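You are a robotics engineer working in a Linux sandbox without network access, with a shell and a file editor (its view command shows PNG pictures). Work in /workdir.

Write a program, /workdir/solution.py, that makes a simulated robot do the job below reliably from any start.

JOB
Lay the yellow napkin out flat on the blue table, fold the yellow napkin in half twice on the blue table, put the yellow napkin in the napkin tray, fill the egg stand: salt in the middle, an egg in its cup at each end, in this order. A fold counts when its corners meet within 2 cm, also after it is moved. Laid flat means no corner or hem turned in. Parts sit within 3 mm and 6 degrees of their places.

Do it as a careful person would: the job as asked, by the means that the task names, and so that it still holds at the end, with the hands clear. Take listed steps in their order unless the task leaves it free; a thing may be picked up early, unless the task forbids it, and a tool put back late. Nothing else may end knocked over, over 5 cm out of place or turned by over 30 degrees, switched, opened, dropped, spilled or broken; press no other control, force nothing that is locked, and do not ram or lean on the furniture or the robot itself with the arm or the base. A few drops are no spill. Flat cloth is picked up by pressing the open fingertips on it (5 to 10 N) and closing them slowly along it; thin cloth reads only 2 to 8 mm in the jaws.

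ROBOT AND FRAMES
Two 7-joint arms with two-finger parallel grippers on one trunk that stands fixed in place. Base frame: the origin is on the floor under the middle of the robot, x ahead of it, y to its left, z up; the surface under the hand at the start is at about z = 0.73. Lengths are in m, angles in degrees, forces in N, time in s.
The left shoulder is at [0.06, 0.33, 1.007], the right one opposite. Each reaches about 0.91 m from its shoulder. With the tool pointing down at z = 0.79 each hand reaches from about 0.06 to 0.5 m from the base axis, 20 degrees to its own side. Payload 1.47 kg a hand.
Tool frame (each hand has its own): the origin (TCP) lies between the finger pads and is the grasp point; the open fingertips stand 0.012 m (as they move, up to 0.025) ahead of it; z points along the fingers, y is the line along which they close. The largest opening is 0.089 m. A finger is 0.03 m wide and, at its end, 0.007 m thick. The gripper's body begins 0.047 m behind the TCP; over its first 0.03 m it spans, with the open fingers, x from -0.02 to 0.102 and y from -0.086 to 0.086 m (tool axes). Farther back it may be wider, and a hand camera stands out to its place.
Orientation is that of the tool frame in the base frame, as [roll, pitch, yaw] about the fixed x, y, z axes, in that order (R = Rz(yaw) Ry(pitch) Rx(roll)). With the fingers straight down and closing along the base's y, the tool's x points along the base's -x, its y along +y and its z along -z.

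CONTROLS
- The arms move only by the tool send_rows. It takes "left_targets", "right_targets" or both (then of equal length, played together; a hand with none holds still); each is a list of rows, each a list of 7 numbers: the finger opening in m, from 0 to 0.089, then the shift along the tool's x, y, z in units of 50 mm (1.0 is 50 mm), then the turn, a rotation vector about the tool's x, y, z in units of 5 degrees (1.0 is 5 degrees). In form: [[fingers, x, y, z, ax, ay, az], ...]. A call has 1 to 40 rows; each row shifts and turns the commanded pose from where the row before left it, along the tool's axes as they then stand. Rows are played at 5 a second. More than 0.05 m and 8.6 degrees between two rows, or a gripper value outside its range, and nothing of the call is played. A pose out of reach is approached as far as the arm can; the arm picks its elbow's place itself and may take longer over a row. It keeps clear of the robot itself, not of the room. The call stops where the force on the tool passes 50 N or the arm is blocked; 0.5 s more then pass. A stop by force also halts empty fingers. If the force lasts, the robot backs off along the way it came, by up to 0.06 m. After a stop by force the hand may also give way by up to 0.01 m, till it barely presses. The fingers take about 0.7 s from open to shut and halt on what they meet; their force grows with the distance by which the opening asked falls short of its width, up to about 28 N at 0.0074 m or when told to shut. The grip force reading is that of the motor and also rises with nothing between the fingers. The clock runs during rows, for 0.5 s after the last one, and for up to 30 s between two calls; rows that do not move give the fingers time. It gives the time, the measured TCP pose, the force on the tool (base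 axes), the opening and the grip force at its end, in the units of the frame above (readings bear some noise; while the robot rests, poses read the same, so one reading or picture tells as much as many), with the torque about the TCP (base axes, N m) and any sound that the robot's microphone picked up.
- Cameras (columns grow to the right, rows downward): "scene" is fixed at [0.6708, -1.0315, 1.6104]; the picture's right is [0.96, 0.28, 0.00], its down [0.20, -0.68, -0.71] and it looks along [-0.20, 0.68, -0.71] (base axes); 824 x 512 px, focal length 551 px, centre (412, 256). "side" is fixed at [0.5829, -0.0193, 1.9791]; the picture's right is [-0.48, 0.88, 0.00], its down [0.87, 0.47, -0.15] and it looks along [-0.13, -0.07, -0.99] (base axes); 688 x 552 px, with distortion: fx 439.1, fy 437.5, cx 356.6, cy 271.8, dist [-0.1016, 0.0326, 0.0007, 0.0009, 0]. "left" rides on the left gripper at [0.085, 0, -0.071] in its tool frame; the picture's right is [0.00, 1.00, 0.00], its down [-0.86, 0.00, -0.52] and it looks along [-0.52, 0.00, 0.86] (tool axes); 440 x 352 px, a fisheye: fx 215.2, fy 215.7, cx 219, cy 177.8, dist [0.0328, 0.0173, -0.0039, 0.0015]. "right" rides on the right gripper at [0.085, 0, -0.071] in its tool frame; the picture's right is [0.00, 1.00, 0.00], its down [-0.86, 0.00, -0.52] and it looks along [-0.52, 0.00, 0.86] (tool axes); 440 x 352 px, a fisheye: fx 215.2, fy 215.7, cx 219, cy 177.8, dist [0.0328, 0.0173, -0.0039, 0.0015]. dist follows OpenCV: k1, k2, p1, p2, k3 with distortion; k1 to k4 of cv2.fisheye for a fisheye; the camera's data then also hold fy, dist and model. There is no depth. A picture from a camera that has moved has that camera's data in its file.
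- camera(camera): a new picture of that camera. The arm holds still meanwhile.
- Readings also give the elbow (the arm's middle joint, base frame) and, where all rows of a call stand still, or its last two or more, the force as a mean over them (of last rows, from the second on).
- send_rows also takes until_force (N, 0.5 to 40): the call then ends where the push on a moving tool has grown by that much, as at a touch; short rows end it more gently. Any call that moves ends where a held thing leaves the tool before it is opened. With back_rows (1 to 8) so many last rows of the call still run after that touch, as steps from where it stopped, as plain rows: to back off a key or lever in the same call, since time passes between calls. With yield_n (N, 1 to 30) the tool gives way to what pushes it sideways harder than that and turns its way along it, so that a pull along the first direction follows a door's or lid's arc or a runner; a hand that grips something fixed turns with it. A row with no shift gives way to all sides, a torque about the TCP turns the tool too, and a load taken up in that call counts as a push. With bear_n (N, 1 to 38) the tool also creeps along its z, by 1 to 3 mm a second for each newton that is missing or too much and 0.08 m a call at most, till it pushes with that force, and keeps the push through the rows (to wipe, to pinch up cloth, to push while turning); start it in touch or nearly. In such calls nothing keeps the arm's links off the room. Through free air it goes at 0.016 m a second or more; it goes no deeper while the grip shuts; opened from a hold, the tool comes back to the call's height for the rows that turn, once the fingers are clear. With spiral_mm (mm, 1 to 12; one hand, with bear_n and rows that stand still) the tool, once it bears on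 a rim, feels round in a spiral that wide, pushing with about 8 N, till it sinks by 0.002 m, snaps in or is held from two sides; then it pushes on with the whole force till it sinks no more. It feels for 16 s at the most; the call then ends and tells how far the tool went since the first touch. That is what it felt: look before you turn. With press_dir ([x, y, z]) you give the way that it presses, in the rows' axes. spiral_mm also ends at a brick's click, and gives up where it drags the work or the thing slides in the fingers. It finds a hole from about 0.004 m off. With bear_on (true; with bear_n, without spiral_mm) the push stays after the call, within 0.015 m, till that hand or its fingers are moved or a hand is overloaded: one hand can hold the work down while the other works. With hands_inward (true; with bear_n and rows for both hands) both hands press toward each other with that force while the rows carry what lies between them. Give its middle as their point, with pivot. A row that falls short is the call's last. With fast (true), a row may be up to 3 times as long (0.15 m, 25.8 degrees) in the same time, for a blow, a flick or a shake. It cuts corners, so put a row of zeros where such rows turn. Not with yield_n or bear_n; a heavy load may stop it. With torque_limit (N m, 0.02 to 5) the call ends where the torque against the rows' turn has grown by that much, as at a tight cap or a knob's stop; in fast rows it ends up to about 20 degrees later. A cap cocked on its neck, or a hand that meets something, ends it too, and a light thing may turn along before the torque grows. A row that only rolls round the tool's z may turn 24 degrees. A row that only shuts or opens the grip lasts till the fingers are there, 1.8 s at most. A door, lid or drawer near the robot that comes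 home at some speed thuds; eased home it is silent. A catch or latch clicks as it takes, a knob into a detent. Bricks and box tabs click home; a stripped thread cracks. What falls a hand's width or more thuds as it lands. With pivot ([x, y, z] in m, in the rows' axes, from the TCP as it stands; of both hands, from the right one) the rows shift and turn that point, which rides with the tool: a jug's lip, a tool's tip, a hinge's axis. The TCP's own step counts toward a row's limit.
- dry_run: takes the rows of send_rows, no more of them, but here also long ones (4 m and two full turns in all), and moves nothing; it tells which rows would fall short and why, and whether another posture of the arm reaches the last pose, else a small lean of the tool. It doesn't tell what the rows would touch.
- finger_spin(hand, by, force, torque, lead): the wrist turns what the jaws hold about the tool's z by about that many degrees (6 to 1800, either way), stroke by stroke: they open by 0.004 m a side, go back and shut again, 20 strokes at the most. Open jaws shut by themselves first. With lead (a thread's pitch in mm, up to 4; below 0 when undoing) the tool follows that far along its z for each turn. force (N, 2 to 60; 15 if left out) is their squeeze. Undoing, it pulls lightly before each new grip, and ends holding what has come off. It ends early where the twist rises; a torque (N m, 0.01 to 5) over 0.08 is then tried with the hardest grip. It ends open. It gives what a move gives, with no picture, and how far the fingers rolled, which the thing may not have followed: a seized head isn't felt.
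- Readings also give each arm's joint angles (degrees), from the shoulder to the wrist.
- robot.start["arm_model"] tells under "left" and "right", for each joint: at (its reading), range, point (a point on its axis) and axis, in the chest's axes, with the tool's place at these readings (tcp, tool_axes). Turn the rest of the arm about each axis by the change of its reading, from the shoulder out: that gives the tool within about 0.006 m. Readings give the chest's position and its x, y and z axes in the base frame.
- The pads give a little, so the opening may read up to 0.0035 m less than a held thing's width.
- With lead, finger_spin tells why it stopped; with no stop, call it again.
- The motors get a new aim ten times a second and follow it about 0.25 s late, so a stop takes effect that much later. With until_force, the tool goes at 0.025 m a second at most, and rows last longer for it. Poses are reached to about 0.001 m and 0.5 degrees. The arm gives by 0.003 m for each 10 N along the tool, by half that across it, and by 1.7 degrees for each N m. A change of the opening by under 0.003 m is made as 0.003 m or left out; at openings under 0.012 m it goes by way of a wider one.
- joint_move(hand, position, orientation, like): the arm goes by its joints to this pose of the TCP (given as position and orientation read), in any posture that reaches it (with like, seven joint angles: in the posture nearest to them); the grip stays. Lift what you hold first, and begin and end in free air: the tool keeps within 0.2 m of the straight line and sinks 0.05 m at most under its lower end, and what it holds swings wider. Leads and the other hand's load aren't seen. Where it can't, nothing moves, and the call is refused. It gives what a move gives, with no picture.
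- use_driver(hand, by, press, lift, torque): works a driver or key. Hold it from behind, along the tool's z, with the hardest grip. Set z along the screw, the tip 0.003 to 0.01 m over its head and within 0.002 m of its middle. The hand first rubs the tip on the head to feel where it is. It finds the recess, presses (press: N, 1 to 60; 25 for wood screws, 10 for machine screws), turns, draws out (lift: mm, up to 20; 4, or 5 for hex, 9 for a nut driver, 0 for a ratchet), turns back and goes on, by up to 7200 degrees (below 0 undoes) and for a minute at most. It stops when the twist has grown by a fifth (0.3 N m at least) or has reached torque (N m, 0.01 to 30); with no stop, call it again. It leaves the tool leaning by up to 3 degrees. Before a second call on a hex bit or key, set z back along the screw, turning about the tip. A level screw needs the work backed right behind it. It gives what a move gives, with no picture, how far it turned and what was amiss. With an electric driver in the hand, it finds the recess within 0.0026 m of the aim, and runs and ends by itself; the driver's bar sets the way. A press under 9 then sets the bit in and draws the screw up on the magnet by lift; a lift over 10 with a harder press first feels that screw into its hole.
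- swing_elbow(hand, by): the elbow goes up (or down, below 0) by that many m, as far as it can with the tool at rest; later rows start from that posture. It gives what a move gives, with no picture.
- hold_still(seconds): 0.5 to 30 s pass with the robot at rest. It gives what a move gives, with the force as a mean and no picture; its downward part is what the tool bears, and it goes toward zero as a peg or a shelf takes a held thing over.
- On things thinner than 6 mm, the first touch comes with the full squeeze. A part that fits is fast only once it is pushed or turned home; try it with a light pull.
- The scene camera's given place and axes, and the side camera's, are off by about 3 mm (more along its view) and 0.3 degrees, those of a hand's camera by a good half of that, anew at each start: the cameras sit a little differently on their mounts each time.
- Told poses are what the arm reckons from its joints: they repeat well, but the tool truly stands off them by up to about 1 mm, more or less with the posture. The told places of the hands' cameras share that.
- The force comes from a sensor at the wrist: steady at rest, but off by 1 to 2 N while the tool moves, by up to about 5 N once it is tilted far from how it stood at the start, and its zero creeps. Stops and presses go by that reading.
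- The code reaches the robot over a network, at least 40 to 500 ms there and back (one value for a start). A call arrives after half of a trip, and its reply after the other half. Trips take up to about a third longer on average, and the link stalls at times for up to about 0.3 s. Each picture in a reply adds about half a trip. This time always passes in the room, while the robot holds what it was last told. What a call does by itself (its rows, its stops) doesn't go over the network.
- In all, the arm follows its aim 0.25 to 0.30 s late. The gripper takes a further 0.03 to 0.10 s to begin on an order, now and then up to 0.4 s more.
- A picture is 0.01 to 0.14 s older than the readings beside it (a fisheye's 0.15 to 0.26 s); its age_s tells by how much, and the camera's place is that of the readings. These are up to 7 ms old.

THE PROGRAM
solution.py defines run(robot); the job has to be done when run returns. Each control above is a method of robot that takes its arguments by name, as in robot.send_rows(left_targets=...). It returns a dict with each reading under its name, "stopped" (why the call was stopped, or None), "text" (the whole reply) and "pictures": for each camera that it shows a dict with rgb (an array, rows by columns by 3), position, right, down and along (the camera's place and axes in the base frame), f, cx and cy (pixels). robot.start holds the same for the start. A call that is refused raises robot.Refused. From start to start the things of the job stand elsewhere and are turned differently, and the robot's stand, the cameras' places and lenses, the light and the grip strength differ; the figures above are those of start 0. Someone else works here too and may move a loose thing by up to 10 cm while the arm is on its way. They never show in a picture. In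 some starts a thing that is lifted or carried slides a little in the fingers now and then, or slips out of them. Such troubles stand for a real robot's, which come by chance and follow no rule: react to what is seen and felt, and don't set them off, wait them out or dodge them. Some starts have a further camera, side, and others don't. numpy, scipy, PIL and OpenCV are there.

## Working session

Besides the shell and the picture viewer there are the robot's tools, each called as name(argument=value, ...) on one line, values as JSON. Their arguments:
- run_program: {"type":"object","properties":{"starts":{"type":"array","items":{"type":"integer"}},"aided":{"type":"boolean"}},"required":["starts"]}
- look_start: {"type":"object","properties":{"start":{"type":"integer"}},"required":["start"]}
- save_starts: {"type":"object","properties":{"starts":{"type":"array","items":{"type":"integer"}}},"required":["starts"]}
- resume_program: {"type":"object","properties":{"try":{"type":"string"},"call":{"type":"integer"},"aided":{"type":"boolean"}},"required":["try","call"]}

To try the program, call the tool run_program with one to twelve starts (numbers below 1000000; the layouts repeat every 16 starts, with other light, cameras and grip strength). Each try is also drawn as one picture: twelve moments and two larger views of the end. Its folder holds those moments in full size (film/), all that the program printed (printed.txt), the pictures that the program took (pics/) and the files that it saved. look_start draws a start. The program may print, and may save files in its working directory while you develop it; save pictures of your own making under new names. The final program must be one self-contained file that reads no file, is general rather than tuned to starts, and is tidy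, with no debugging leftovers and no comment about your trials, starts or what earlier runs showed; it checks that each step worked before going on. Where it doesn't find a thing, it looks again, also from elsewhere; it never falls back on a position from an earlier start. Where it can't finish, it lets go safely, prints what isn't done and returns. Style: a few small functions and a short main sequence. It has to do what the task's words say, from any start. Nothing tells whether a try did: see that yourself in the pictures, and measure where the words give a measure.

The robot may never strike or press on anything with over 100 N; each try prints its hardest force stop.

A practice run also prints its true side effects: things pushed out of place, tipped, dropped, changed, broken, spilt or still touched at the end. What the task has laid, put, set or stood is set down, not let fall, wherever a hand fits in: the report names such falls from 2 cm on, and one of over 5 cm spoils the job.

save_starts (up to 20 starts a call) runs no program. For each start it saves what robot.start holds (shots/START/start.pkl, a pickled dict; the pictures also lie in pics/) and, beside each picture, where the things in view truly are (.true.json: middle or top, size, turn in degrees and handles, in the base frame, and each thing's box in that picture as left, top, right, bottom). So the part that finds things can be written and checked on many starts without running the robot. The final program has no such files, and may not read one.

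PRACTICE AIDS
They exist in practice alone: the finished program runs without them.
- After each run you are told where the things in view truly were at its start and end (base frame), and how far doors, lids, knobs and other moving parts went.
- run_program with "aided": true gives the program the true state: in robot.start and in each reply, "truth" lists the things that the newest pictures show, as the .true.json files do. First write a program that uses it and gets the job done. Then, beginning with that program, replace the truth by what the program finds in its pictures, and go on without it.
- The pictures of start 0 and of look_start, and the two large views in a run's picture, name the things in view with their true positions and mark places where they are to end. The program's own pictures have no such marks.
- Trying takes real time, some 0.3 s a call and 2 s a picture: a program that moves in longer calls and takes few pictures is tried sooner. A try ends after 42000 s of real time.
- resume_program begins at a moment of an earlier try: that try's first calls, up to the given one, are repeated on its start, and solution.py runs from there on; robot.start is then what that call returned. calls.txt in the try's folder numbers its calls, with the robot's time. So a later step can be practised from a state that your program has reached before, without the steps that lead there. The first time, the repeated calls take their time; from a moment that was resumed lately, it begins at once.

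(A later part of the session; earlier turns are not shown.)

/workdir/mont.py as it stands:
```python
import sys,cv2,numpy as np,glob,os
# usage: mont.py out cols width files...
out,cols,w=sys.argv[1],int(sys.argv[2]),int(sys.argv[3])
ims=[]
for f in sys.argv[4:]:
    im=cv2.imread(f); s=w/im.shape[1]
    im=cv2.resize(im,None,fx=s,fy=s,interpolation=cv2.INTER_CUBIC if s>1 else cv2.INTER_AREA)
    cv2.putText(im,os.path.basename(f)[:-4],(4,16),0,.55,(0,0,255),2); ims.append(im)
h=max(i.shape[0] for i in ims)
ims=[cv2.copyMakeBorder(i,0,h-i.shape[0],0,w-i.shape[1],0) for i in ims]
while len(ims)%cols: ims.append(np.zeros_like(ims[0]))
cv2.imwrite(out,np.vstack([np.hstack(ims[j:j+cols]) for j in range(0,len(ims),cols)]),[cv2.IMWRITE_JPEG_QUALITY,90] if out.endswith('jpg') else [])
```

```bash
cd /workdir
for s in 32 33 34 37 38; do echo == $s; grep -E "TRUTH|FOLD|STOW|SLIDE|pinch" runs/031_start$s/log.txt | sed -n '/FOLD/,$p' | cut -c1-330; done
```

```text
== 32
 213.8 FOLD {'bite': 0.032, 'slow': True, 'fold_bite': 0.033, 'tilted': True, 'stow_bite': 0.04, 'corner': False, 'high': 0.19} end [0.606, -0.1909] yaw 2.712 span 0.308 targets [[0.6208, -0.0397], [0.6351, -0.3401]] sites [[0.2877, -0.0567], [0.3059, -0.364]]
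 213.8 TRUTH before apart 467 own=[[0.306, -0.373, 0.731], [0.632, -0.35, 0.741], [0.615, -0.023, 0.742], [0.29, -0.047, 0.735]] top=0.746 open=0.96
 227.7 pinch True [('l', [0.321, -0.055], 273, [0.0, 0.0]), ('r', [0.339, -0.362], -267, [0.0, 0.0])] [0.005, 0.002] [0.002, 0.002]
 227.7 TRUTH lifted apart 442 own=[[0.35, -0.378, 0.769], [0.627, -0.351, 0.741], [0.61, -0.021, 0.742], [0.333, -0.042, 0.751]] top=0.769 open=0.85
 234.2 TRUTH laid apart 340 own=[[0.622, -0.362, 0.755], [0.638, -0.353, 0.739], [0.612, -0.022, 0.74], [0.599, -0.028, 0.74]] top=0.755 open=0.45
 241.1 TRUTH released apart 332 own=[[0.656, -0.35, 0.736], [0.64, -0.353, 0.735], [0.614, -0.022, 0.738], [0.605, -0.03, 0.748]] top=0.748 open=0.49
 243.8 SLIDE 75 [-0.0853, 0.0066]
 259.4 TRUTH slid apart 331 own=[[0.651, -0.134, 0.737], [0.649, -0.15, 0.735], [0.324, -0.087, 0.738], [0.329, -0.098, 0.748]] top=0.748 open=0.49
 262.7 FOLD {'bite': 0.032, 'slow': True, 'fold_bite': 0.044, 'tilted': False, 'stow_bite': 0.04, 'corner': False, 'high': 0.19} end [0.6077, -0.2216] yaw -6.958 span 0.122 targets [[0.6479, -0.1651], [0.633, -0.2869]] sites [[0.321, -0.1056], [0.2926, -0.2242]]
 262.7 TRUTH before apart 331 own=[[0.651, -0.134, 0.737], [0.649, -0.15, 0.735], [0.324, -0.087, 0.738], [0.329, -0.098, 0.748]] top=0.748 open=0.49
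 276.6 pinch True [('l', [0.364, -0.114], 259, [0.0, 0.0]), ('r', [0.336, -0.233], -281, [0.0, 0.0])] [0.0033, 0.002] [0.0026, 0.002]
 276.6 TRUTH lifted apart 261 own=[[0.638, -0.135, 0.735], [0.637, -0.153, 0.734], [0.382, -0.1, 0.752], [0.381, -0.111, 0.764]] top=0.781 open=0.41
 282.5 TRUTH laid apart 39 own=[[0.646, -0.137, 0.739], [0.64, -0.154, 0.732], [0.616, -0.142, 0.742], [0.614, -0.152, 0.755]] top=0.773 open=0.24
 289.3 TRUTH released apart 31 own=[[0.642, -0.138, 0.736], [0.636, -0.157, 0.731], [0.625, -0.149, 0.753], [0.644, -0.161, 0.732]] top=0.759 open=0.26
 297.9 STOW {'bite': 0.032, 'slow': True, 'fold_bite': 0.044, 'tilted': False, 'stow_bite': 0.04, 'corner': False, 'high': 0.19} cost 6.333 tray [0.4291, -0.5353] 6.384 turn 108.417
 301.4 TRUTH before apart 31 own=[[0.642, -0.138, 0.736], [0.636, -0.157, 0.731], [0.625, -0.149, 0.753], [0.644, -0.161, 0.732]] top=0.759 open=0.26
 313.4 pinch True [('r', [0.511, -0.197], -102, [0.0, 0.0])] [0.0069] [0.005]
 313.4 TRUTH lifted apart 32 own=[[0.643, -0.129, 0.735], [0.639, -0.15, 0.731], [0.629, -0.141, 0.754], [0.647, -0.153, 0.731]] top=0.778 open=0.22
 317.6 TRUTH towed apart 42 own=[[0.402, -0.173, 0.776], [0.392, -0.2, 0.776], [0.43, -0.183, 0.783], [0.402, -0.199, 0.771]] top=0.929 open=0.07
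 320.2 TRUTH towed apart 42 own=[[0.35, -0.26, 0.793], [0.356, -0.289, 0.793], [0.379, -0.254, 0.8], [0.363, -0.283, 0.788]] top=0.945 open=0.06
 323.0 TRUTH towed apart 44 own=[[0.341, -0.376, 0.78], [0.356, -0.402, 0.779], [0.365, -0.36, 0.789], [0.361, -0.393, 0.775]] top=0.933 open=0.06
 327.3 TRUTH laid apart 36 own=[[0.328, -0.479, 0.741], [0.352, -0.475, 0.737], [0.346, -0.484, 0.764], [0.358, -0.463, 0.737]] top=0.773 open=0.23
 332.8 TRUTH stowed apart 36 own=[[0.328, -0.478, 0.741], [0.352, -0.475, 0.737], [0.344, -0.483, 0.763], [0.358, -0.463, 0.737]] top=0.763 open=0.26
== 33
 230.7 FOLD {'bite': 0.032, 'slow': True, 'fold_bite': 0.024, 'tilted': False, 'stow_bite': 0.04, 'corner': False, 'high': 0.19} end [0.7185, -0.1277] yaw 0.988 span 0.306 targets [[0.7289, 0.0217], [0.734, -0.2766]] sites [[0.3973, 0.0176], [0.4071, -0.2882]]
 230.7 TRUTH before apart 461 own=[[0.4, 0.028, 0.731], [0.408, -0.299, 0.731], [0.733, -0.291, 0.739], [0.72, 0.019, 0.74]] top=0.743 open=0.95
 239.8 pinch True [('l', [0.421, 0.018], 271, [0.0, 0.0]), ('r', [0.431, -0.288], -269, [0.0, 0.0])] [0.0015, 0.002] [0.0015, 0.002]
 239.8 TRUTH lifted apart 442 own=[[0.424, 0.025, 0.747], [0.44, -0.296, 0.751], [0.731, -0.293, 0.739], [0.72, 0.019, 0.74]] top=0.763 open=0.87
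 243.8 TRUTH laid apart 325 own=[[0.71, 0.032, 0.734], [0.721, -0.29, 0.734], [0.736, -0.292, 0.735], [0.723, 0.019, 0.738]] top=0.751 open=0.46
 247.3 TRUTH released apart 332 own=[[0.727, 0.04, 0.741], [0.734, -0.284, 0.749], [0.736, -0.292, 0.735], [0.729, 0.018, 0.738]] top=0.749 open=0.48
 249.5 SLIDE 75 [-0.0879, -0.0142]
 261.8 TRUTH slid apart 331 own=[[0.431, -0.034, 0.742], [0.744, -0.112, 0.749], [0.753, -0.112, 0.735], [0.453, -0.038, 0.738]] top=0.749 open=0.49
 264.3 FOLD {'bite': 0.032, 'slow': True, 'fold_bite': 0.044, 'tilted': True, 'stow_bite': 0.04, 'corner': False, 'high': 0.19} end [0.7073, -0.1816] yaw -12.387 span 0.124 targets [[0.7528, -0.1282], [0.7267, -0.2471]] sites [[0.421, -0.0522], [0.3936, -0.1732]]
 264.3 TRUTH before apart 331 own=[[0.431, -0.034, 0.742], [0.744, -0.112, 0.749], [0.753, -0.112, 0.735], [0.453, -0.038, 0.738]] top=0.749 open=0.49
 274.6 pinch True [('l', [0.464, -0.062], 257, [0.0, 0.0]), ('r', [0.436, -0.183], -283, [0.0, 0.0])] [0.0036, 0.0027] [0.0027, 0.0027]
 274.6 TRUTH lifted apart 277 own=[[0.482, -0.046, 0.766], [0.74, -0.114, 0.749], [0.749, -0.115, 0.736], [0.48, -0.057, 0.761]] top=0.774 open=0.41
 278.8 TRUTH laid apart 41 own=[[0.721, -0.098, 0.753], [0.749, -0.103, 0.735], [0.752, -0.117, 0.733], [0.72, -0.11, 0.751]] top=0.768 open=0.23
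 282.3 TRUTH released apart 39 own=[[0.776, -0.108, 0.74], [0.749, -0.103, 0.734], [0.752, -0.118, 0.731], [0.738, -0.114, 0.748]] top=0.753 open=0.26
 289.8 STOW {'bite': 0.032, 'slow': True, 'fold_bite': 0.044, 'tilted': True, 'stow_bite': 0.04, 'corner': False, 'high': 0.19} cost 6.805 tray [0.5596, -0.4977] 14.567 turn 116.442
 292.0 TRUTH before apart 39 own=[[0.776, -0.108, 0.74], [0.749, -0.103, 0.734], [0.752, -0.118, 0.731], [0.738, -0.114, 0.748]] top=0.753 open=0.26
 303.7 pinch True [('r', [0.625, -0.153], -282, [0.0, 0.0])] [0.0104] [0.0104]
 303.7 TRUTH lifted apart 39 own=[[0.78, -0.101, 0.74], [0.753, -0.099, 0.734], [0.757, -0.113, 0.731], [0.743, -0.11, 0.747]] top=0.784 open=0.22
 306.4 TRUTH towed apart 58 own=[[0.527, -0.122, 0.772], [0.514, -0.15, 0.773], [0.502, -0.165, 0.762], [0.541, -0.141, 0.797]] top=0.933 open=0.07
 308.3 TRUTH towed apart 61 own=[[0.499, -0.201, 0.781], [0.49, -0.231, 0.783], [0.484, -0.249, 0.77], [0.512, -0.211, 0.809]] top=0.944 open=0.07
 310.2 TRUTH towed apart 66 own=[[0.481, -0.332, 0.763], [0.486, -0.365, 0.768], [0.484, -0.388, 0.759], [0.495, -0.332, 0.793]] top=0.932 open=0.07
 313.7 TRUTH laid apart 47 own=[[0.445, -0.435, 0.743], [0.468, -0.437, 0.739], [0.491, -0.426, 0.741], [0.471, -0.465, 0.757]] top=0.782 open=0.25
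 316.9 TRUTH stowed apart 47 own=[[0.445, -0.434, 0.743], [0.468, -0.436, 0.739], [0.491, -0.426, 0.741], [0.47, -0.464, 0.756]] top=0.762 open=0.27
== 34
 243.7 FOLD {'bite': 0.032, 'slow': True, 'fold_bite': 0.044, 'tilted': True, 'stow_bite': 0.04, 'corner': True, 'high': 0.09} end [0.6445, -0.0742] yaw -0.193 span 0.298 targets [[0.678, 0.0757], [0.677, -0.2244]] sites [[0.3447, 0.0789], [0.3485, -0.2195]]
 243.7 TRUTH before apart 467 own=[[0.675, -0.237, 0.734], [0.345, -0.214, 0.736], [0.347, 0.095, 0.731], [0.671, 0.09, 0.742]] top=0.745 open=0.93
 255.5 pinch True [('l', [0.389, 0.08], 272, [0.0, 0.0]), ('r', [0.392, -0.218], -268, [0.0, 0.0])] [0.002, 0.0068] [0.002, 0.002]
 255.5 TRUTH lifted apart 429 own=[[0.668, -0.24, 0.733], [0.406, -0.204, 0.769], [0.396, 0.092, 0.742], [0.67, 0.09, 0.742]] top=0.769 open=0.85
 260.6 TRUTH laid apart 326 own=[[0.672, -0.237, 0.732], [0.649, -0.209, 0.755], [0.634, 0.083, 0.733], [0.671, 0.089, 0.742]] top=0.757 open=0.46
 265.9 TRUTH released apart 327 own=[[0.673, -0.238, 0.731], [0.672, -0.213, 0.741], [0.68, 0.087, 0.742], [0.674, 0.089, 0.741]] top=0.754 open=0.48
 268.4 SLIDE 75 [-0.0791, 0.0027]
 283.1 TRUTH slid apart 328 own=[[0.701, -0.05, 0.731], [0.676, -0.043, 0.74], [0.39, 0.046, 0.742], [0.386, 0.041, 0.741]] top=0.753 open=0.49
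 286.8 FOLD {'bite': 0.032, 'slow': True, 'fold_bite': 0.024, 'tilted': False, 'stow_bite': 0.04, 'corner': True, 'high': 0.09} end [0.6676, -0.1358] yaw -14.189 span 0.120 targets [[0.6949, -0.0807], [0.669, -0.1832]] sites [[0.381, 0.0298], [0.3419, -0.0839]]
 286.8 TRUTH before apart 328 own=[[0.701, -0.05, 0.731], [0.676, -0.043, 0.74], [0.39, 0.046, 0.742], [0.386, 0.041, 0.741]] top=0.753 open=0.49
 297.8 pinch True [('l', [0.404, 0.022], 252, [0.0, 0.0]), ('r', [0.365, -0.091], -288, [0.0, 0.0])] [0.0015, 0.0015] [0.0015, 0.0015]
 297.8 TRUTH lifted apart 316 own=[[0.696, -0.051, 0.731], [0.671, -0.045, 0.741], [0.419, 0.041, 0.762], [0.388, 0.018, 0.739]] top=0.766 open=0.46
 302.8 TRUTH laid apart 170 own=[[0.697, -0.052, 0.733], [0.674, -0.044, 0.732], [0.686, -0.053, 0.747], [0.546, -0.127, 0.752]] top=0.756 open=0.24
 307.9 TRUTH released apart 169 own=[[0.697, -0.051, 0.732], [0.674, -0.043, 0.733], [0.679, -0.056, 0.737], [0.547, -0.127, 0.752]] top=0.756 open=0.24
 316.3 STOW {'bite': 0.032, 'slow': True, 'fold_bite': 0.024, 'tilted': False, 'stow_bite': 0.04, 'corner': True, 'high': 0.09} cost 17.756 tray [0.6029, -0.3875] -0.834 turn 99.714
 319.2 TRUTH before apart 169 own=[[0.697, -0.051, 0.732], [0.674, -0.043, 0.733], [0.679, -0.056, 0.737], [0.547, -0.127, 0.752]] top=0.756 open=0.24
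 331.1 pinch True [('r', [0.549, -0.145], -242, [0.0, 0.0])] [0.004] [0.0024]
 331.1 TRUTH lifted apart 157 own=[[0.696, -0.049, 0.733], [0.673, -0.041, 0.733], [0.677, -0.053, 0.738], [0.556, -0.117, 0.751]] top=0.776 open=0.22
 335.2 TRUTH towed apart 150 own=[[0.482, -0.184, 0.733], [0.465, -0.198, 0.732], [0.48, -0.208, 0.736], [0.476, -0.305, 0.822]] top=0.848 open=0.17
 337.4 TRUTH towed apart 154 own=[[0.476, -0.243, 0.734], [0.464, -0.259, 0.742], [0.484, -0.249, 0.773], [0.509, -0.366, 0.821]] top=0.846 open=0.18
 339.6 TRUTH towed apart 132 own=[[0.498, -0.304, 0.739], [0.499, -0.322, 0.741], [0.548, -0.268, 0.762], [0.588, -0.388, 0.787]] top=0.843 open=0.21
 342.3 TRUTH laid apart 156 own=[[0.519, -0.337, 0.738], [0.525, -0.354, 0.741], [0.555, -0.283, 0.737], [0.644, -0.411, 0.748]] top=0.77 open=0.27
 346.6 TRUTH stowed apart 158 own=[[0.518, -0.336, 0.738], [0.523, -0.353, 0.741], [0.554, -0.281, 0.737], [0.644, -0.411, 0.747]] top=0.761 open=0.28
== 37
 246.7 FOLD {'bite': 0.032, 'slow': True, 'fold_bite': 0.024, 'tilted': False, 'stow_bite': 0.04, 'corner': True, 'high': 0.09} end [0.6552, -0.0819] yaw -13.280 span 0.309 targets [[0.7029, 0.0634], [0.6329, -0.2332]] sites [[0.3802, 0.14], [0.314, -0.1614]]
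 246.7 TRUTH before apart 458 own=[[0.631, -0.232, 0.731], [0.322, -0.17, 0.746], [0.383, 0.153, 0.731], [0.696, 0.063, 0.741]] top=0.746 open=0.96
 257.0 pinch True [('l', [0.404, 0.135], 258, [0.0, 0.0]), ('r', [0.337, -0.166], -282, [0.0, 0.0])] [0.0017, 0.0053] [0.0017, 0.0017]
 257.0 TRUTH lifted apart 435 own=[[0.627, -0.234, 0.731], [0.346, -0.171, 0.754], [0.414, 0.144, 0.758], [0.693, 0.066, 0.741]] top=0.765 open=0.89
 261.7 TRUTH laid apart 319 own=[[0.632, -0.228, 0.73], [0.62, -0.234, 0.739], [0.693, 0.077, 0.743], [0.695, 0.066, 0.733]] top=0.751 open=0.47
 267.2 TRUTH released apart 313 own=[[0.632, -0.23, 0.731], [0.624, -0.23, 0.745], [0.711, 0.071, 0.742], [0.701, 0.066, 0.737]] top=0.747 open=0.48
 270.5 SLIDE 75 [-0.1055, 0.0227]
 285.4 TRUTH slid apart 315 own=[[0.66, -0.069, 0.731], [0.658, -0.066, 0.746], [0.393, 0.098, 0.741], [0.394, 0.087, 0.737]] top=0.746 open=0.49
 288.2 FOLD {'bite': 0.032, 'slow': True, 'fold_bite': 0.033, 'tilted': True, 'stow_bite': 0.04, 'corner': True, 'high': 0.09} end [0.6209, -0.1271] yaw -27.212 span 0.112 targets [[0.6662, -0.0873], [0.6107, -0.1952]] sites [[0.3741, 0.078], [0.3147, -0.0172]]
 288.2 TRUTH before apart 315 own=[[0.66, -0.069, 0.731], [0.658, -0.066, 0.746], [0.393, 0.098, 0.741], [0.394, 0.087, 0.737]] top=0.746 open=0.49
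 298.8 pinch True [('l', [0.402, 0.06], 238, [0.0, 0.0]), ('r', [0.343, -0.035], -302, [0.0, 0.0])] [0.0027, 0.0021] [0.0023, 0.0021]
 298.8 TRUTH lifted apart 281 own=[[0.659, -0.069, 0.731], [0.655, -0.068, 0.747], [0.423, 0.078, 0.773], [0.417, 0.063, 0.763]] top=0.776 open=0.43
 303.9 TRUTH laid apart 44 own=[[0.666, -0.082, 0.73], [0.666, -0.075, 0.737], [0.656, -0.05, 0.758], [0.651, -0.068, 0.751]] top=0.763 open=0.24
 309.3 TRUTH released apart 41 own=[[0.668, -0.085, 0.73], [0.668, -0.077, 0.733], [0.7, -0.077, 0.754], [0.667, -0.072, 0.743]] top=0.754 open=0.27
 316.9 STOW {'bite': 0.032, 'slow': True, 'fold_bite': 0.033, 'tilted': True, 'stow_bite': 0.04, 'corner': True, 'high': 0.09} cost 14.583 tray [0.4497, -0.3673] 62.607 turn 90.599
 319.7 TRUTH before apart 41 own=[[0.668, -0.085, 0.73], [0.668, -0.077, 0.733], [0.7, -0.077, 0.754], [0.667, -0.072, 0.743]] top=0.754 open=0.27
 331.5 pinch True [('r', [0.512, -0.121], -256, [0.0, 0.0])] [0.0032] [0.0027]
 331.5 TRUTH lifted apart 41 own=[[0.669, -0.089, 0.73], [0.669, -0.081, 0.733], [0.704, -0.081, 0.749], [0.67, -0.075, 0.742]] top=0.764 open=0.24
 335.5 TRUTH towed apart 40 own=[[0.467, -0.145, 0.73], [0.464, -0.138, 0.733], [0.495, -0.122, 0.747], [0.462, -0.132, 0.741]] top=0.834 open=0.2
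 337.7 TRUTH towed apart 39 own=[[0.434, -0.17, 0.731], [0.427, -0.165, 0.734], [0.45, -0.135, 0.738], [0.425, -0.157, 0.741]] top=0.836 open=0.21
 339.8 TRUTH towed apart 36 own=[[0.388, -0.221, 0.749], [0.39, -0.225, 0.761], [0.401, -0.191, 0.764], [0.389, -0.222, 0.766]] top=0.836 open=0.21
 342.5 TRUTH laid apart 39 own=[[0.411, -0.287, 0.737], [0.428, -0.289, 0.743], [0.43, -0.255, 0.748], [0.429, -0.287, 0.751]] top=0.761 open=0.25
 346.5 TRUTH stowed apart 39 own=[[0.411, -0.287, 0.737], [0.428, -0.288, 0.744], [0.43, -0.254, 0.747], [0.428, -0.286, 0.751]] top=0.761 open=0.25
== 38
 306.7 FOLD {'bite': 0.032, 'slow': True, 'fold_bite': 0.033, 'tilted': False, 'stow_bite': 0.04, 'corner': True, 'high': 0.09} end [0.7054, -0.1134] yaw -7.517 span 0.292 targets [[0.7478, 0.0398], [0.7066, -0.2724]] sites [[0.4129, 0.0485], [0.3993, -0.2428]]
 306.7 TRUTH before apart 458 own=[[0.701, -0.275, 0.731], [0.74, 0.05, 0.744], [0.413, 0.065, 0.731], [0.406, -0.264, 0.736]] top=0.747 open=0.94
 318.3 pinch True [('l', [0.446, 0.047], 267, [0.0, 0.0]), ('r', [0.432, -0.244], -273, [0.0, 0.0])] [0.0051, 0.002] [0.002, 0.002]
 318.3 TRUTH lifted apart 431 own=[[0.701, -0.275, 0.731], [0.736, 0.05, 0.744], [0.458, 0.06, 0.75], [0.442, -0.265, 0.765]] top=0.767 open=0.81
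 323.1 TRUTH laid apart 328 own=[[0.703, -0.277, 0.731], [0.748, 0.046, 0.743], [0.726, 0.043, 0.736], [0.684, -0.276, 0.751]] top=0.758 open=0.44
 328.1 TRUTH released apart 327 own=[[0.709, -0.278, 0.731], [0.747, 0.046, 0.744], [0.722, 0.041, 0.739], [0.679, -0.274, 0.759]] top=0.759 open=0.44
 330.6 SLIDE 75 [-0.0756, 0.0143]
 344.5 TRUTH slid apart 327 own=[[0.757, -0.088, 0.731], [0.453, 0.029, 0.744], [0.454, 0.006, 0.74], [0.744, -0.12, 0.76]] top=0.76 open=0.46
 347.4 FOLD {'bite': 0.032, 'slow': True, 'fold_bite': 0.024, 'tilted': True, 'stow_bite': 0.04, 'corner': True, 'high': 0.09} end [0.7313, -0.1529] yaw -16.180 span 0.102 targets [[0.758, -0.1074], [0.7236, -0.2261]] sites [[0.4418, 0.0047], [0.407, -0.0915]]
 347.4 TRUTH before apart 327 own=[[0.757, -0.088, 0.731], [0.453, 0.029, 0.744], [0.454, 0.006, 0.74], [0.744, -0.12, 0.76]] top=0.76 open=0.46
 359.1 pinch True [('l', [0.465, -0.003], 251, [0.0, 0.0]), ('r', [0.43, -0.099], -289, [0.0, 0.0])] [0.0062, 0.0023] [0.0016, 0.0023]
 359.1 TRUTH lifted apart 293 own=[[0.755, -0.083, 0.731], [0.479, 0.011, 0.76], [0.477, -0.009, 0.749], [0.739, -0.116, 0.759]] top=0.764 open=0.43
 364.3 TRUTH laid apart 117 own=[[0.761, -0.07, 0.739], [0.743, -0.092, 0.746], [0.663, -0.134, 0.735], [0.747, -0.128, 0.738]] top=0.758 open=0.23
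 369.4 TRUTH released apart 122 own=[[0.763, -0.07, 0.738], [0.755, -0.094, 0.748], [0.662, -0.138, 0.735], [0.749, -0.13, 0.747]] top=0.759 open=0.24
 377.7 STOW {'bite': 0.032, 'slow': True, 'fold_bite': 0.024, 'tilted': True, 'stow_bite': 0.04, 'corner': True, 'high': 0.09} cost 23.083 tray [0.5621, -0.4062] 76.918 turn 78.906
 380.4 TRUTH before apart 122 own=[[0.763, -0.07, 0.738], [0.755, -0.094, 0.748], [0.662, -0.138, 0.735], [0.749, -0.13, 0.747]] top=0.759 open=0.24
 392.2 pinch True [('r', [0.617, -0.166], -239, [0.0, 0.0])] [0.0035] [0.0035]
 392.2 TRUTH lifted apart 122 own=[[0.77, -0.073, 0.736], [0.761, -0.096, 0.749], [0.664, -0.134, 0.736], [0.753, -0.132, 0.747]] top=0.77 open=0.22
 396.3 TRUTH towed apart 117 own=[[0.518, -0.159, 0.733], [0.532, -0.182, 0.749], [0.494, -0.269, 0.766], [0.55, -0.212, 0.748]] top=0.842 open=0.16
 398.4 TRUTH towed apart 121 own=[[0.494, -0.199, 0.731], [0.509, -0.213, 0.745], [0.502, -0.307, 0.786], [0.538, -0.233, 0.751]] top=0.842 open=0.19
 400.6 TRUTH towed apart 121 own=[[0.49, -0.277, 0.739], [0.515, -0.289, 0.755], [0.531, -0.388, 0.764], [0.547, -0.305, 0.751]] top=0.841 open=0.18
 403.3 TRUTH laid apart 125 own=[[0.491, -0.329, 0.739], [0.519, -0.335, 0.757], [0.569, -0.426, 0.742], [0.556, -0.338, 0.754]] top=0.765 open=0.23
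 407.7 TRUTH stowed apart 125 own=[[0.49, -0.329, 0.739], [0.519, -0.334, 0.756], [0.569, -0.426, 0.741], [0.556, -0.338, 0.754]] top=0.761 open=0.24
```

```bash
cd /workdir; for s in 39 41 46 47; do echo == $s; grep -E "TRUTH|FOLD|STOW|SLIDE|pinch" runs/031_start$s/log.txt | sed -n '/FOLD/,$p' | grep -vE "towed|lifted|TRUTH slid" | sed "s/'bite': 0.032, 'slow': True, //" | cut -c1-250; done; ls runs/031_start32 runs/031_start32/pics | head -100; cat dev/naps.py dev/show.sh
```

```text
== 39
 240.7 FOLD {'fold_bite': 0.044, 'tilted': True, 'stow_bite': 0.04, 'corner': True, 'high': 0.09} end [0.6824, -0.1171] yaw 5.607 span 0.309 targets [[0.7003, 0.0387], [0.7303, -0.2664]] sites [[0.3903, 0.038], [0.398, -0.2713]]
 240.7 TRUTH before apart 469 own=[[0.728, -0.277, 0.739], [0.397, -0.271, 0.731], [0.392, 0.05, 0.731], [0.697, 0.048, 0.743]] top=0.748 open=0.92
 251.3 pinch True [('l', [0.434, 0.039], 271, [0.0, 0.0]), ('r', [0.442, -0.27], -269, [0.0, 0.0])] [0.0024, 0.0048] [0.0024, 0.0016]
 255.7 TRUTH laid apart 336 own=[[0.735, -0.279, 0.739], [0.698, -0.26, 0.75], [0.666, 0.05, 0.737], [0.7, 0.046, 0.743]] top=0.763 open=0.46
 259.9 TRUTH released apart 332 own=[[0.735, -0.279, 0.739], [0.708, -0.256, 0.751], [0.668, 0.046, 0.749], [0.702, 0.047, 0.743]] top=0.753 open=0.47
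 262.4 SLIDE 75 [-0.0717, -0.0017]
 279.5 FOLD {'fold_bite': 0.024, 'tilted': False, 'stow_bite': 0.04, 'corner': True, 'high': 0.09} end [0.7244, -0.1526] yaw -8.908 span 0.100 targets [[0.745, -0.1051], [0.7282, -0.212]] sites [[0.4147, -0.0499], [0.3927, -0.1478]]
 279.5 TRUTH before apart 331 own=[[0.748, -0.074, 0.739], [0.719, -0.093, 0.75], [0.418, -0.054, 0.749], [0.426, -0.02, 0.743]] top=0.752 open=0.47
 289.7 pinch True [('l', [0.438, -0.055], 259, [0.0, 0.0]), ('r', [0.416, -0.153], -281, [0.0, 0.0])] [0.008, 0.0016] [0.002, 0.0016]
 291.2 TRUTH laid apart 318 own=[[0.745, -0.071, 0.737], [0.721, -0.081, 0.743], [0.466, -0.067, 0.779], [0.429, -0.034, 0.746]] top=0.779 open=0.45
 296.9 TRUTH released apart 322 own=[[0.745, -0.071, 0.737], [0.721, -0.081, 0.743], [0.424, -0.061, 0.754], [0.427, -0.031, 0.746]] top=0.754 open=0.47
 304.8 STOW {'fold_bite': 0.024, 'tilted': False, 'stow_bite': 0.04, 'corner': True, 'high': 0.09} cost 49.257 tray [0.6787, -0.481] 63.082 turn 106.361
 307.3 TRUTH before apart 322 own=[[0.745, -0.071, 0.737], [0.721, -0.081, 0.743], [0.424, -0.061, 0.754], [0.427, -0.031, 0.746]] top=0.754 open=0.47
 319.1 pinch True [('r', [0.438, -0.152], -254, [0.0, 0.0])] [0.0024] [0.0024]
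 329.1 TRUTH laid apart 290 own=[[0.564, -0.287, 0.734], [0.577, -0.305, 0.743], [0.598, -0.571, 0.753], [0.604, -0.574, 0.742]] top=0.772 open=0.42
== 41
 205.1 FOLD {'fold_bite': 0.044, 'tilted': False, 'stow_bite': 0.04, 'corner': False, 'high': 0.19} end [0.6405, -0.0647] yaw -1.466 span 0.305 targets [[0.6774, 0.0861], [0.6696, -0.2172]] sites [[0.341, 0.0847], [0.3416, -0.2198]]
 205.1 TRUTH before apart 472 own=[[0.67, 0.106, 0.741], [0.655, -0.224, 0.752], [0.339, -0.231, 0.731], [0.349, 0.092, 0.741]] top=0.752 open=0.97
 214.6 pinch True [('l', [0.385, 0.085], 270, [0.0, 0.0]), ('r', [0.386, -0.22], -270, [0.0, 0.0])] [0.0025, 0.0025] [0.0025, 0.0025]
 218.3 TRUTH laid apart 334 own=[[0.664, 0.107, 0.741], [0.656, -0.223, 0.751], [0.637, -0.226, 0.735], [0.644, 0.091, 0.747]] top=0.755 open=0.44
 221.8 TRUTH released apart 332 own=[[0.665, 0.107, 0.74], [0.663, -0.225, 0.75], [0.628, -0.222, 0.734], [0.646, 0.093, 0.748]] top=0.756 open=0.45
 223.8 SLIDE 75 [-0.0744, 0.003]
 238.5 FOLD {'fold_bite': 0.024, 'tilted': True, 'stow_bite': 0.04, 'corner': False, 'high': 0.19} end [0.6672, -0.1161] yaw -14.408 span 0.113 targets [[0.6938, -0.0647], [0.667, -0.1688]] sites [[0.3673, 0.0239], [0.335, -0.084]]
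 238.5 TRUTH before apart 331 own=[[0.375, 0.052, 0.741], [0.693, -0.04, 0.75], [0.681, -0.072, 0.735], [0.383, 0.029, 0.748]] top=0.756 open=0.45
 247.3 pinch True [('l', [0.391, 0.018], 255, [0.0, 0.0]), ('r', [0.358, -0.09], -285, [0.0, 0.0])] [0.0021, 0.0015] [0.0021, 0.0015]
 251.6 TRUTH laid apart 196 own=[[0.525, -0.118, 0.745], [0.701, -0.032, 0.731], [0.685, -0.079, 0.739], [0.68, -0.061, 0.756]] top=0.768 open=0.23
 255.4 TRUTH released apart 194 own=[[0.525, -0.117, 0.745], [0.699, -0.032, 0.736], [0.684, -0.077, 0.733], [0.699, -0.06, 0.737]] top=0.767 open=0.23
 262.9 STOW {'fold_bite': 0.024, 'tilted': True, 'stow_bite': 0.04, 'corner': False, 'high': 0.19} cost 9.107 tray [0.5718, -0.3676] 0.706 turn 193.471
 265.2 TRUTH before apart 194 own=[[0.525, -0.117, 0.745], [0.699, -0.032, 0.736], [0.684, -0.077, 0.733], [0.699, -0.06, 0.737]] top=0.767 open=0.23
 276.7 pinch True [('r', [0.561, -0.078], -285, [0.0, 0.0])] [0.0032] [0.0029]
 288.1 TRUTH laid apart 181 own=[[0.615, -0.336, 0.763], [0.479, -0.433, 0.74], [0.47, -0.407, 0.752], [0.47, -0.442, 0.738]] top=0.78 open=0.2
== 46
 237.2 FOLD {'fold_bite': 0.024, 'tilted': True, 'stow_bite': 0.04, 'corner': False, 'high': 0.19} end [0.7069, -0.0361] yaw -0.340 span 0.309 targets [[0.7208, 0.1175], [0.719, -0.1898]] sites [[0.387, 0.1236], [0.391, -0.1853]]
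 237.2 TRUTH before apart 462 own=[[0.714, -0.205, 0.742], [0.394, -0.189, 0.743], [0.395, 0.129, 0.739], [0.714, 0.121, 0.738]] top=0.743 open=0.98
 248.1 pinch True [('l', [0.411, 0.123], 269, [0.0, 0.0]), ('r', [0.415, -0.186], -271, [0.0, 0.0])] [0.0017, 0.0019] [0.0017, 0.0019]
 253.4 TRUTH laid apart 328 own=[[0.729, -0.205, 0.742], [0.708, -0.191, 0.75], [0.708, 0.122, 0.748], [0.711, 0.119, 0.737]] top=0.752 open=0.49
 258.5 TRUTH released apart 331 own=[[0.729, -0.205, 0.741], [0.722, -0.192, 0.738], [0.717, 0.126, 0.74], [0.712, 0.121, 0.738]] top=0.746 open=0.5
 261.1 SLIDE 75 [-0.0728, 0.0049]
 278.2 FOLD {'fold_bite': 0.024, 'tilted': False, 'stow_bite': 0.04, 'corner': False, 'high': 0.19} end [0.7264, -0.0758] yaw -13.663 span 0.114 targets [[0.7526, -0.0233], [0.7247, -0.138]] sites [[0.4221, 0.0544], [0.3905, -0.0555]]
 278.2 TRUTH before apart 332 own=[[0.757, 0.002, 0.741], [0.742, -0.001, 0.737], [0.434, 0.079, 0.74], [0.438, 0.072, 0.738]] top=0.746 open=0.51
 289.6 pinch True [('l', [0.445, 0.048], 255, [0.0, 0.0]), ('r', [0.414, -0.062], -285, [0.0, 0.0])] [0.0019, 0.0019] [0.0019, 0.0019]
 294.5 TRUTH laid apart 26 own=[[0.751, 0.008, 0.733], [0.731, -0.002, 0.731], [0.739, 0.0, 0.755], [0.741, -0.001, 0.747]] top=0.758 open=0.24
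 300.1 TRUTH released apart 43 own=[[0.745, 0.015, 0.733], [0.726, 0.003, 0.737], [0.768, 0.011, 0.731], [0.759, 0.001, 0.732]] top=0.752 open=0.27
 309.9 STOW {'fold_bite': 0.024, 'tilted': False, 'stow_bite': 0.04, 'corner': False, 'high': 0.19} cost 7.349 tray [0.6455, -0.3972] 24.066 turn 122.260
 312.8 TRUTH before apart 43 own=[[0.745, 0.015, 0.733], [0.726, 0.003, 0.737], [0.768, 0.011, 0.731], [0.759, 0.001, 0.732]] top=0.752 open=0.27
 325.7 pinch True [('r', [0.621, -0.053], -278, [0.0, 0.0])] [0.0108] [0.0101]
 338.9 TRUTH laid apart 46 own=[[0.546, -0.389, 0.743], [0.562, -0.384, 0.745], [0.534, -0.348, 0.737], [0.543, -0.358, 0.74]] top=0.767 open=0.23
== 47
 375.1 FOLD {'fold_bite': 0.033, 'tilted': True, 'stow_bite': 0.04, 'corner': False, 'high': 0.19} end [0.703, -0.1143] yaw -0.748 span 0.303 targets [[0.727, 0.039], [0.723, -0.2683]] sites [[0.394, 0.0449], [0.3993, -0.2577]]
 375.1 TRUTH before apart 466 own=[[0.717, -0.283, 0.744], [0.402, -0.257, 0.739], [0.397, 0.056, 0.731], [0.721, 0.044, 0.741]] top=0.744 open=0.97
 386.4 pinch True [('l', [0.427, 0.045], 270, [0.0, 0.0]), ('r', [0.432, -0.258], -270, [0.0, 0.0])] [0.0056, 0.002] [0.002, 0.002]
 391.5 TRUTH laid apart 332 own=[[0.725, -0.282, 0.744], [0.703, -0.26, 0.747], [0.705, 0.049, 0.738], [0.719, 0.045, 0.74]] top=0.764 open=0.45
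 397.0 TRUTH released apart 328 own=[[0.731, -0.281, 0.736], [0.717, -0.258, 0.746], [0.719, 0.046, 0.75], [0.722, 0.046, 0.735]] top=0.75 open=0.49
 399.5 SLIDE 75 [-0.0871, 0.0027]
 416.5 FOLD {'fold_bite': 0.044, 'tilted': False, 'stow_bite': 0.04, 'corner': False, 'high': 0.19} end [0.7053, -0.1579] yaw -11.478 span 0.118 targets [[0.7494, -0.1066], [0.727, -0.217]] sites [[0.425, -0.0213], [0.3919, -0.1348]]
 416.5 TRUTH before apart 330 own=[[0.752, -0.089, 0.736], [0.726, -0.096, 0.746], [0.431, -0.013, 0.749], [0.432, -0.011, 0.734]] top=0.749 open=0.5
 428.8 pinch True [('l', [0.467, -0.033], 255, [0.0, 0.0]), ('r', [0.434, -0.146], -285, [0.0, 0.0])] [0.0084, 0.0056] [0.0028, 0.002]
 433.5 TRUTH laid apart 38 own=[[0.74, -0.1, 0.735], [0.712, -0.109, 0.733], [0.716, -0.075, 0.75], [0.71, -0.102, 0.756]] top=0.773 open=0.23
 438.3 TRUTH released apart 64 own=[[0.739, -0.101, 0.733], [0.71, -0.11, 0.734], [0.772, -0.098, 0.743], [0.737, -0.111, 0.749]] top=0.759 open=0.28
 447.7 STOW {'fold_bite': 0.044, 'tilted': False, 'stow_bite': 0.04, 'corner': False, 'high': 0.19} cost 7.287 tray [0.6546, -0.4732] 56.079 turn 159.363
 450.4 TRUTH before apart 64 own=[[0.739, -0.101, 0.733], [0.71, -0.11, 0.734], [0.772, -0.098, 0.743], [0.737, -0.111, 0.749]] top=0.759 open=0.28
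 462.5 pinch True [('r', [0.613, -0.136], -285, [0.0, 0.0])] [0.006] [0.0024]
 475.9 TRUTH laid apart 61 own=[[0.554, -0.488, 0.739], [0.587, -0.489, 0.74], [0.526, -0.485, 0.745], [0.565, -0.47, 0.75]] top=0.773 open=0.25
runs/031_start32:
calls.txt
film
film.png
log.txt
nap_03.png
nap_07.png
nap_11.png
nap_15.png
nap_16.png
nap_20.png
nap_21.png
nap_25.png
nap_29.png
peek_04_lift.png
peek_05_laid.png
peek_06_open.png
peek_08_lift.png
peek_09_laid.png
peek_10_open.png
peek_12_lift.png
peek_13_laid.png
peek_14_open.png
peek_17_lift.png
peek_18_laid.png
peek_19_open.png
peek_22_lift.png
peek_23_laid.png
peek_24_open.png
peek_26_lift.png
peek_27_laid.png
peek_28_open.png
pics
printed.txt
solution.py
thing_01.png
thing_02.png

runs/031_start32/pics:
000_left.json
000_left.png
000_right.json
000_right.png
000_scene.json
000_scene.png
000_side.json
000_side.png
002_left.json
002_left.png
004_left.json
004_left.png
005_right.json
005_right.png
008_left.json
008_left.png
011_left.json
011_left.png
013_left.json
013_left.png
016_left.json
016_left.png
027_left.json
027_left.png
030_left.json
030_left.png
032_left.json
032_left.png
043_left.json
043_left.png
046_right.json
046_right.png
047_scene.json
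047_scene.png
056_left.json
056_left.png
057_right.json
057_right.png
061_scene.json
061_scene.png
063_left.json
063_left.png
064_right.json
064_right.png
066_scene.json
066_scene.png
068_left.json
068_left.png
069_right.json
069_right.png
073_right.json
073_right.png
076_scene.json
076_scene.png
084_left.json
084_left.png
085_right.json
085_right.png
089_scene.json
089_scene.png
091_left.json
"""one row of napkin views per run folder, labelled with the action that followed"""
import sys,glob,cv2,numpy as np,re
size=int(sys.argv[1]); rows=[]
for d in sys.argv[2:]:
    lines=open(d+'/log.txt').read().split('\n'); ims=[]
    for k,l in enumerate(lines):
        m=re.search(r' view (\d+)',l)
        if not m: continue
        nxt=[]
        for x in lines[k+1:]:
            if ' view ' in x: break
            w=x.split()
            if len(w)>1 and w[1].isupper(): nxt.append(w[1][:5]+(w[2] if w[1]=='HEM' else ''))
        im=cv2.resize(cv2.imread(f'{d}/nap_{int(m[1]):02d}.png'),(size,size),interpolation=cv2.INTER_AREA)
        cv2.putText(im,d.split('start')[1]+' '+' '.join(nxt[:3]),(2,14),0,.48,(0,0,160),1,cv2.LINE_AA); ims.append(im)
    rows.append(ims)
n=min(max(map(len,rows)),1980//size)
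out=[]
for r in rows:
    for j in range(0,len(r),n):
        part=r[j:j+n]; out.append(np.hstack(part+[np.zeros((size,size,3),np.uint8)]*(n-len(part))))
cv2.imwrite('/workdir/v/m.jpg',np.vstack(out))
# sheet of napkin views and peeks of one run folder
rm -f v/b.png
rm -f v/a.png; python3 mont.py v/a.png 5 384 $1/nap_* 2>/dev/null; python3 mont.py v/b.png 5 384 $(ls $1/peek_* $1/shot_* 2>/dev/null | sort -t_ -k3); python3 -c "
import cv2,numpy as np
cv2.imwrite('v/m.jpg',np.vstack([i for i in map(cv2.imread,('v/a.png','v/b.png')) if i is not None]))"
```

```bash
cd /workdir; sh dev/show.sh runs/031_start32
```

```text
(no output)
```

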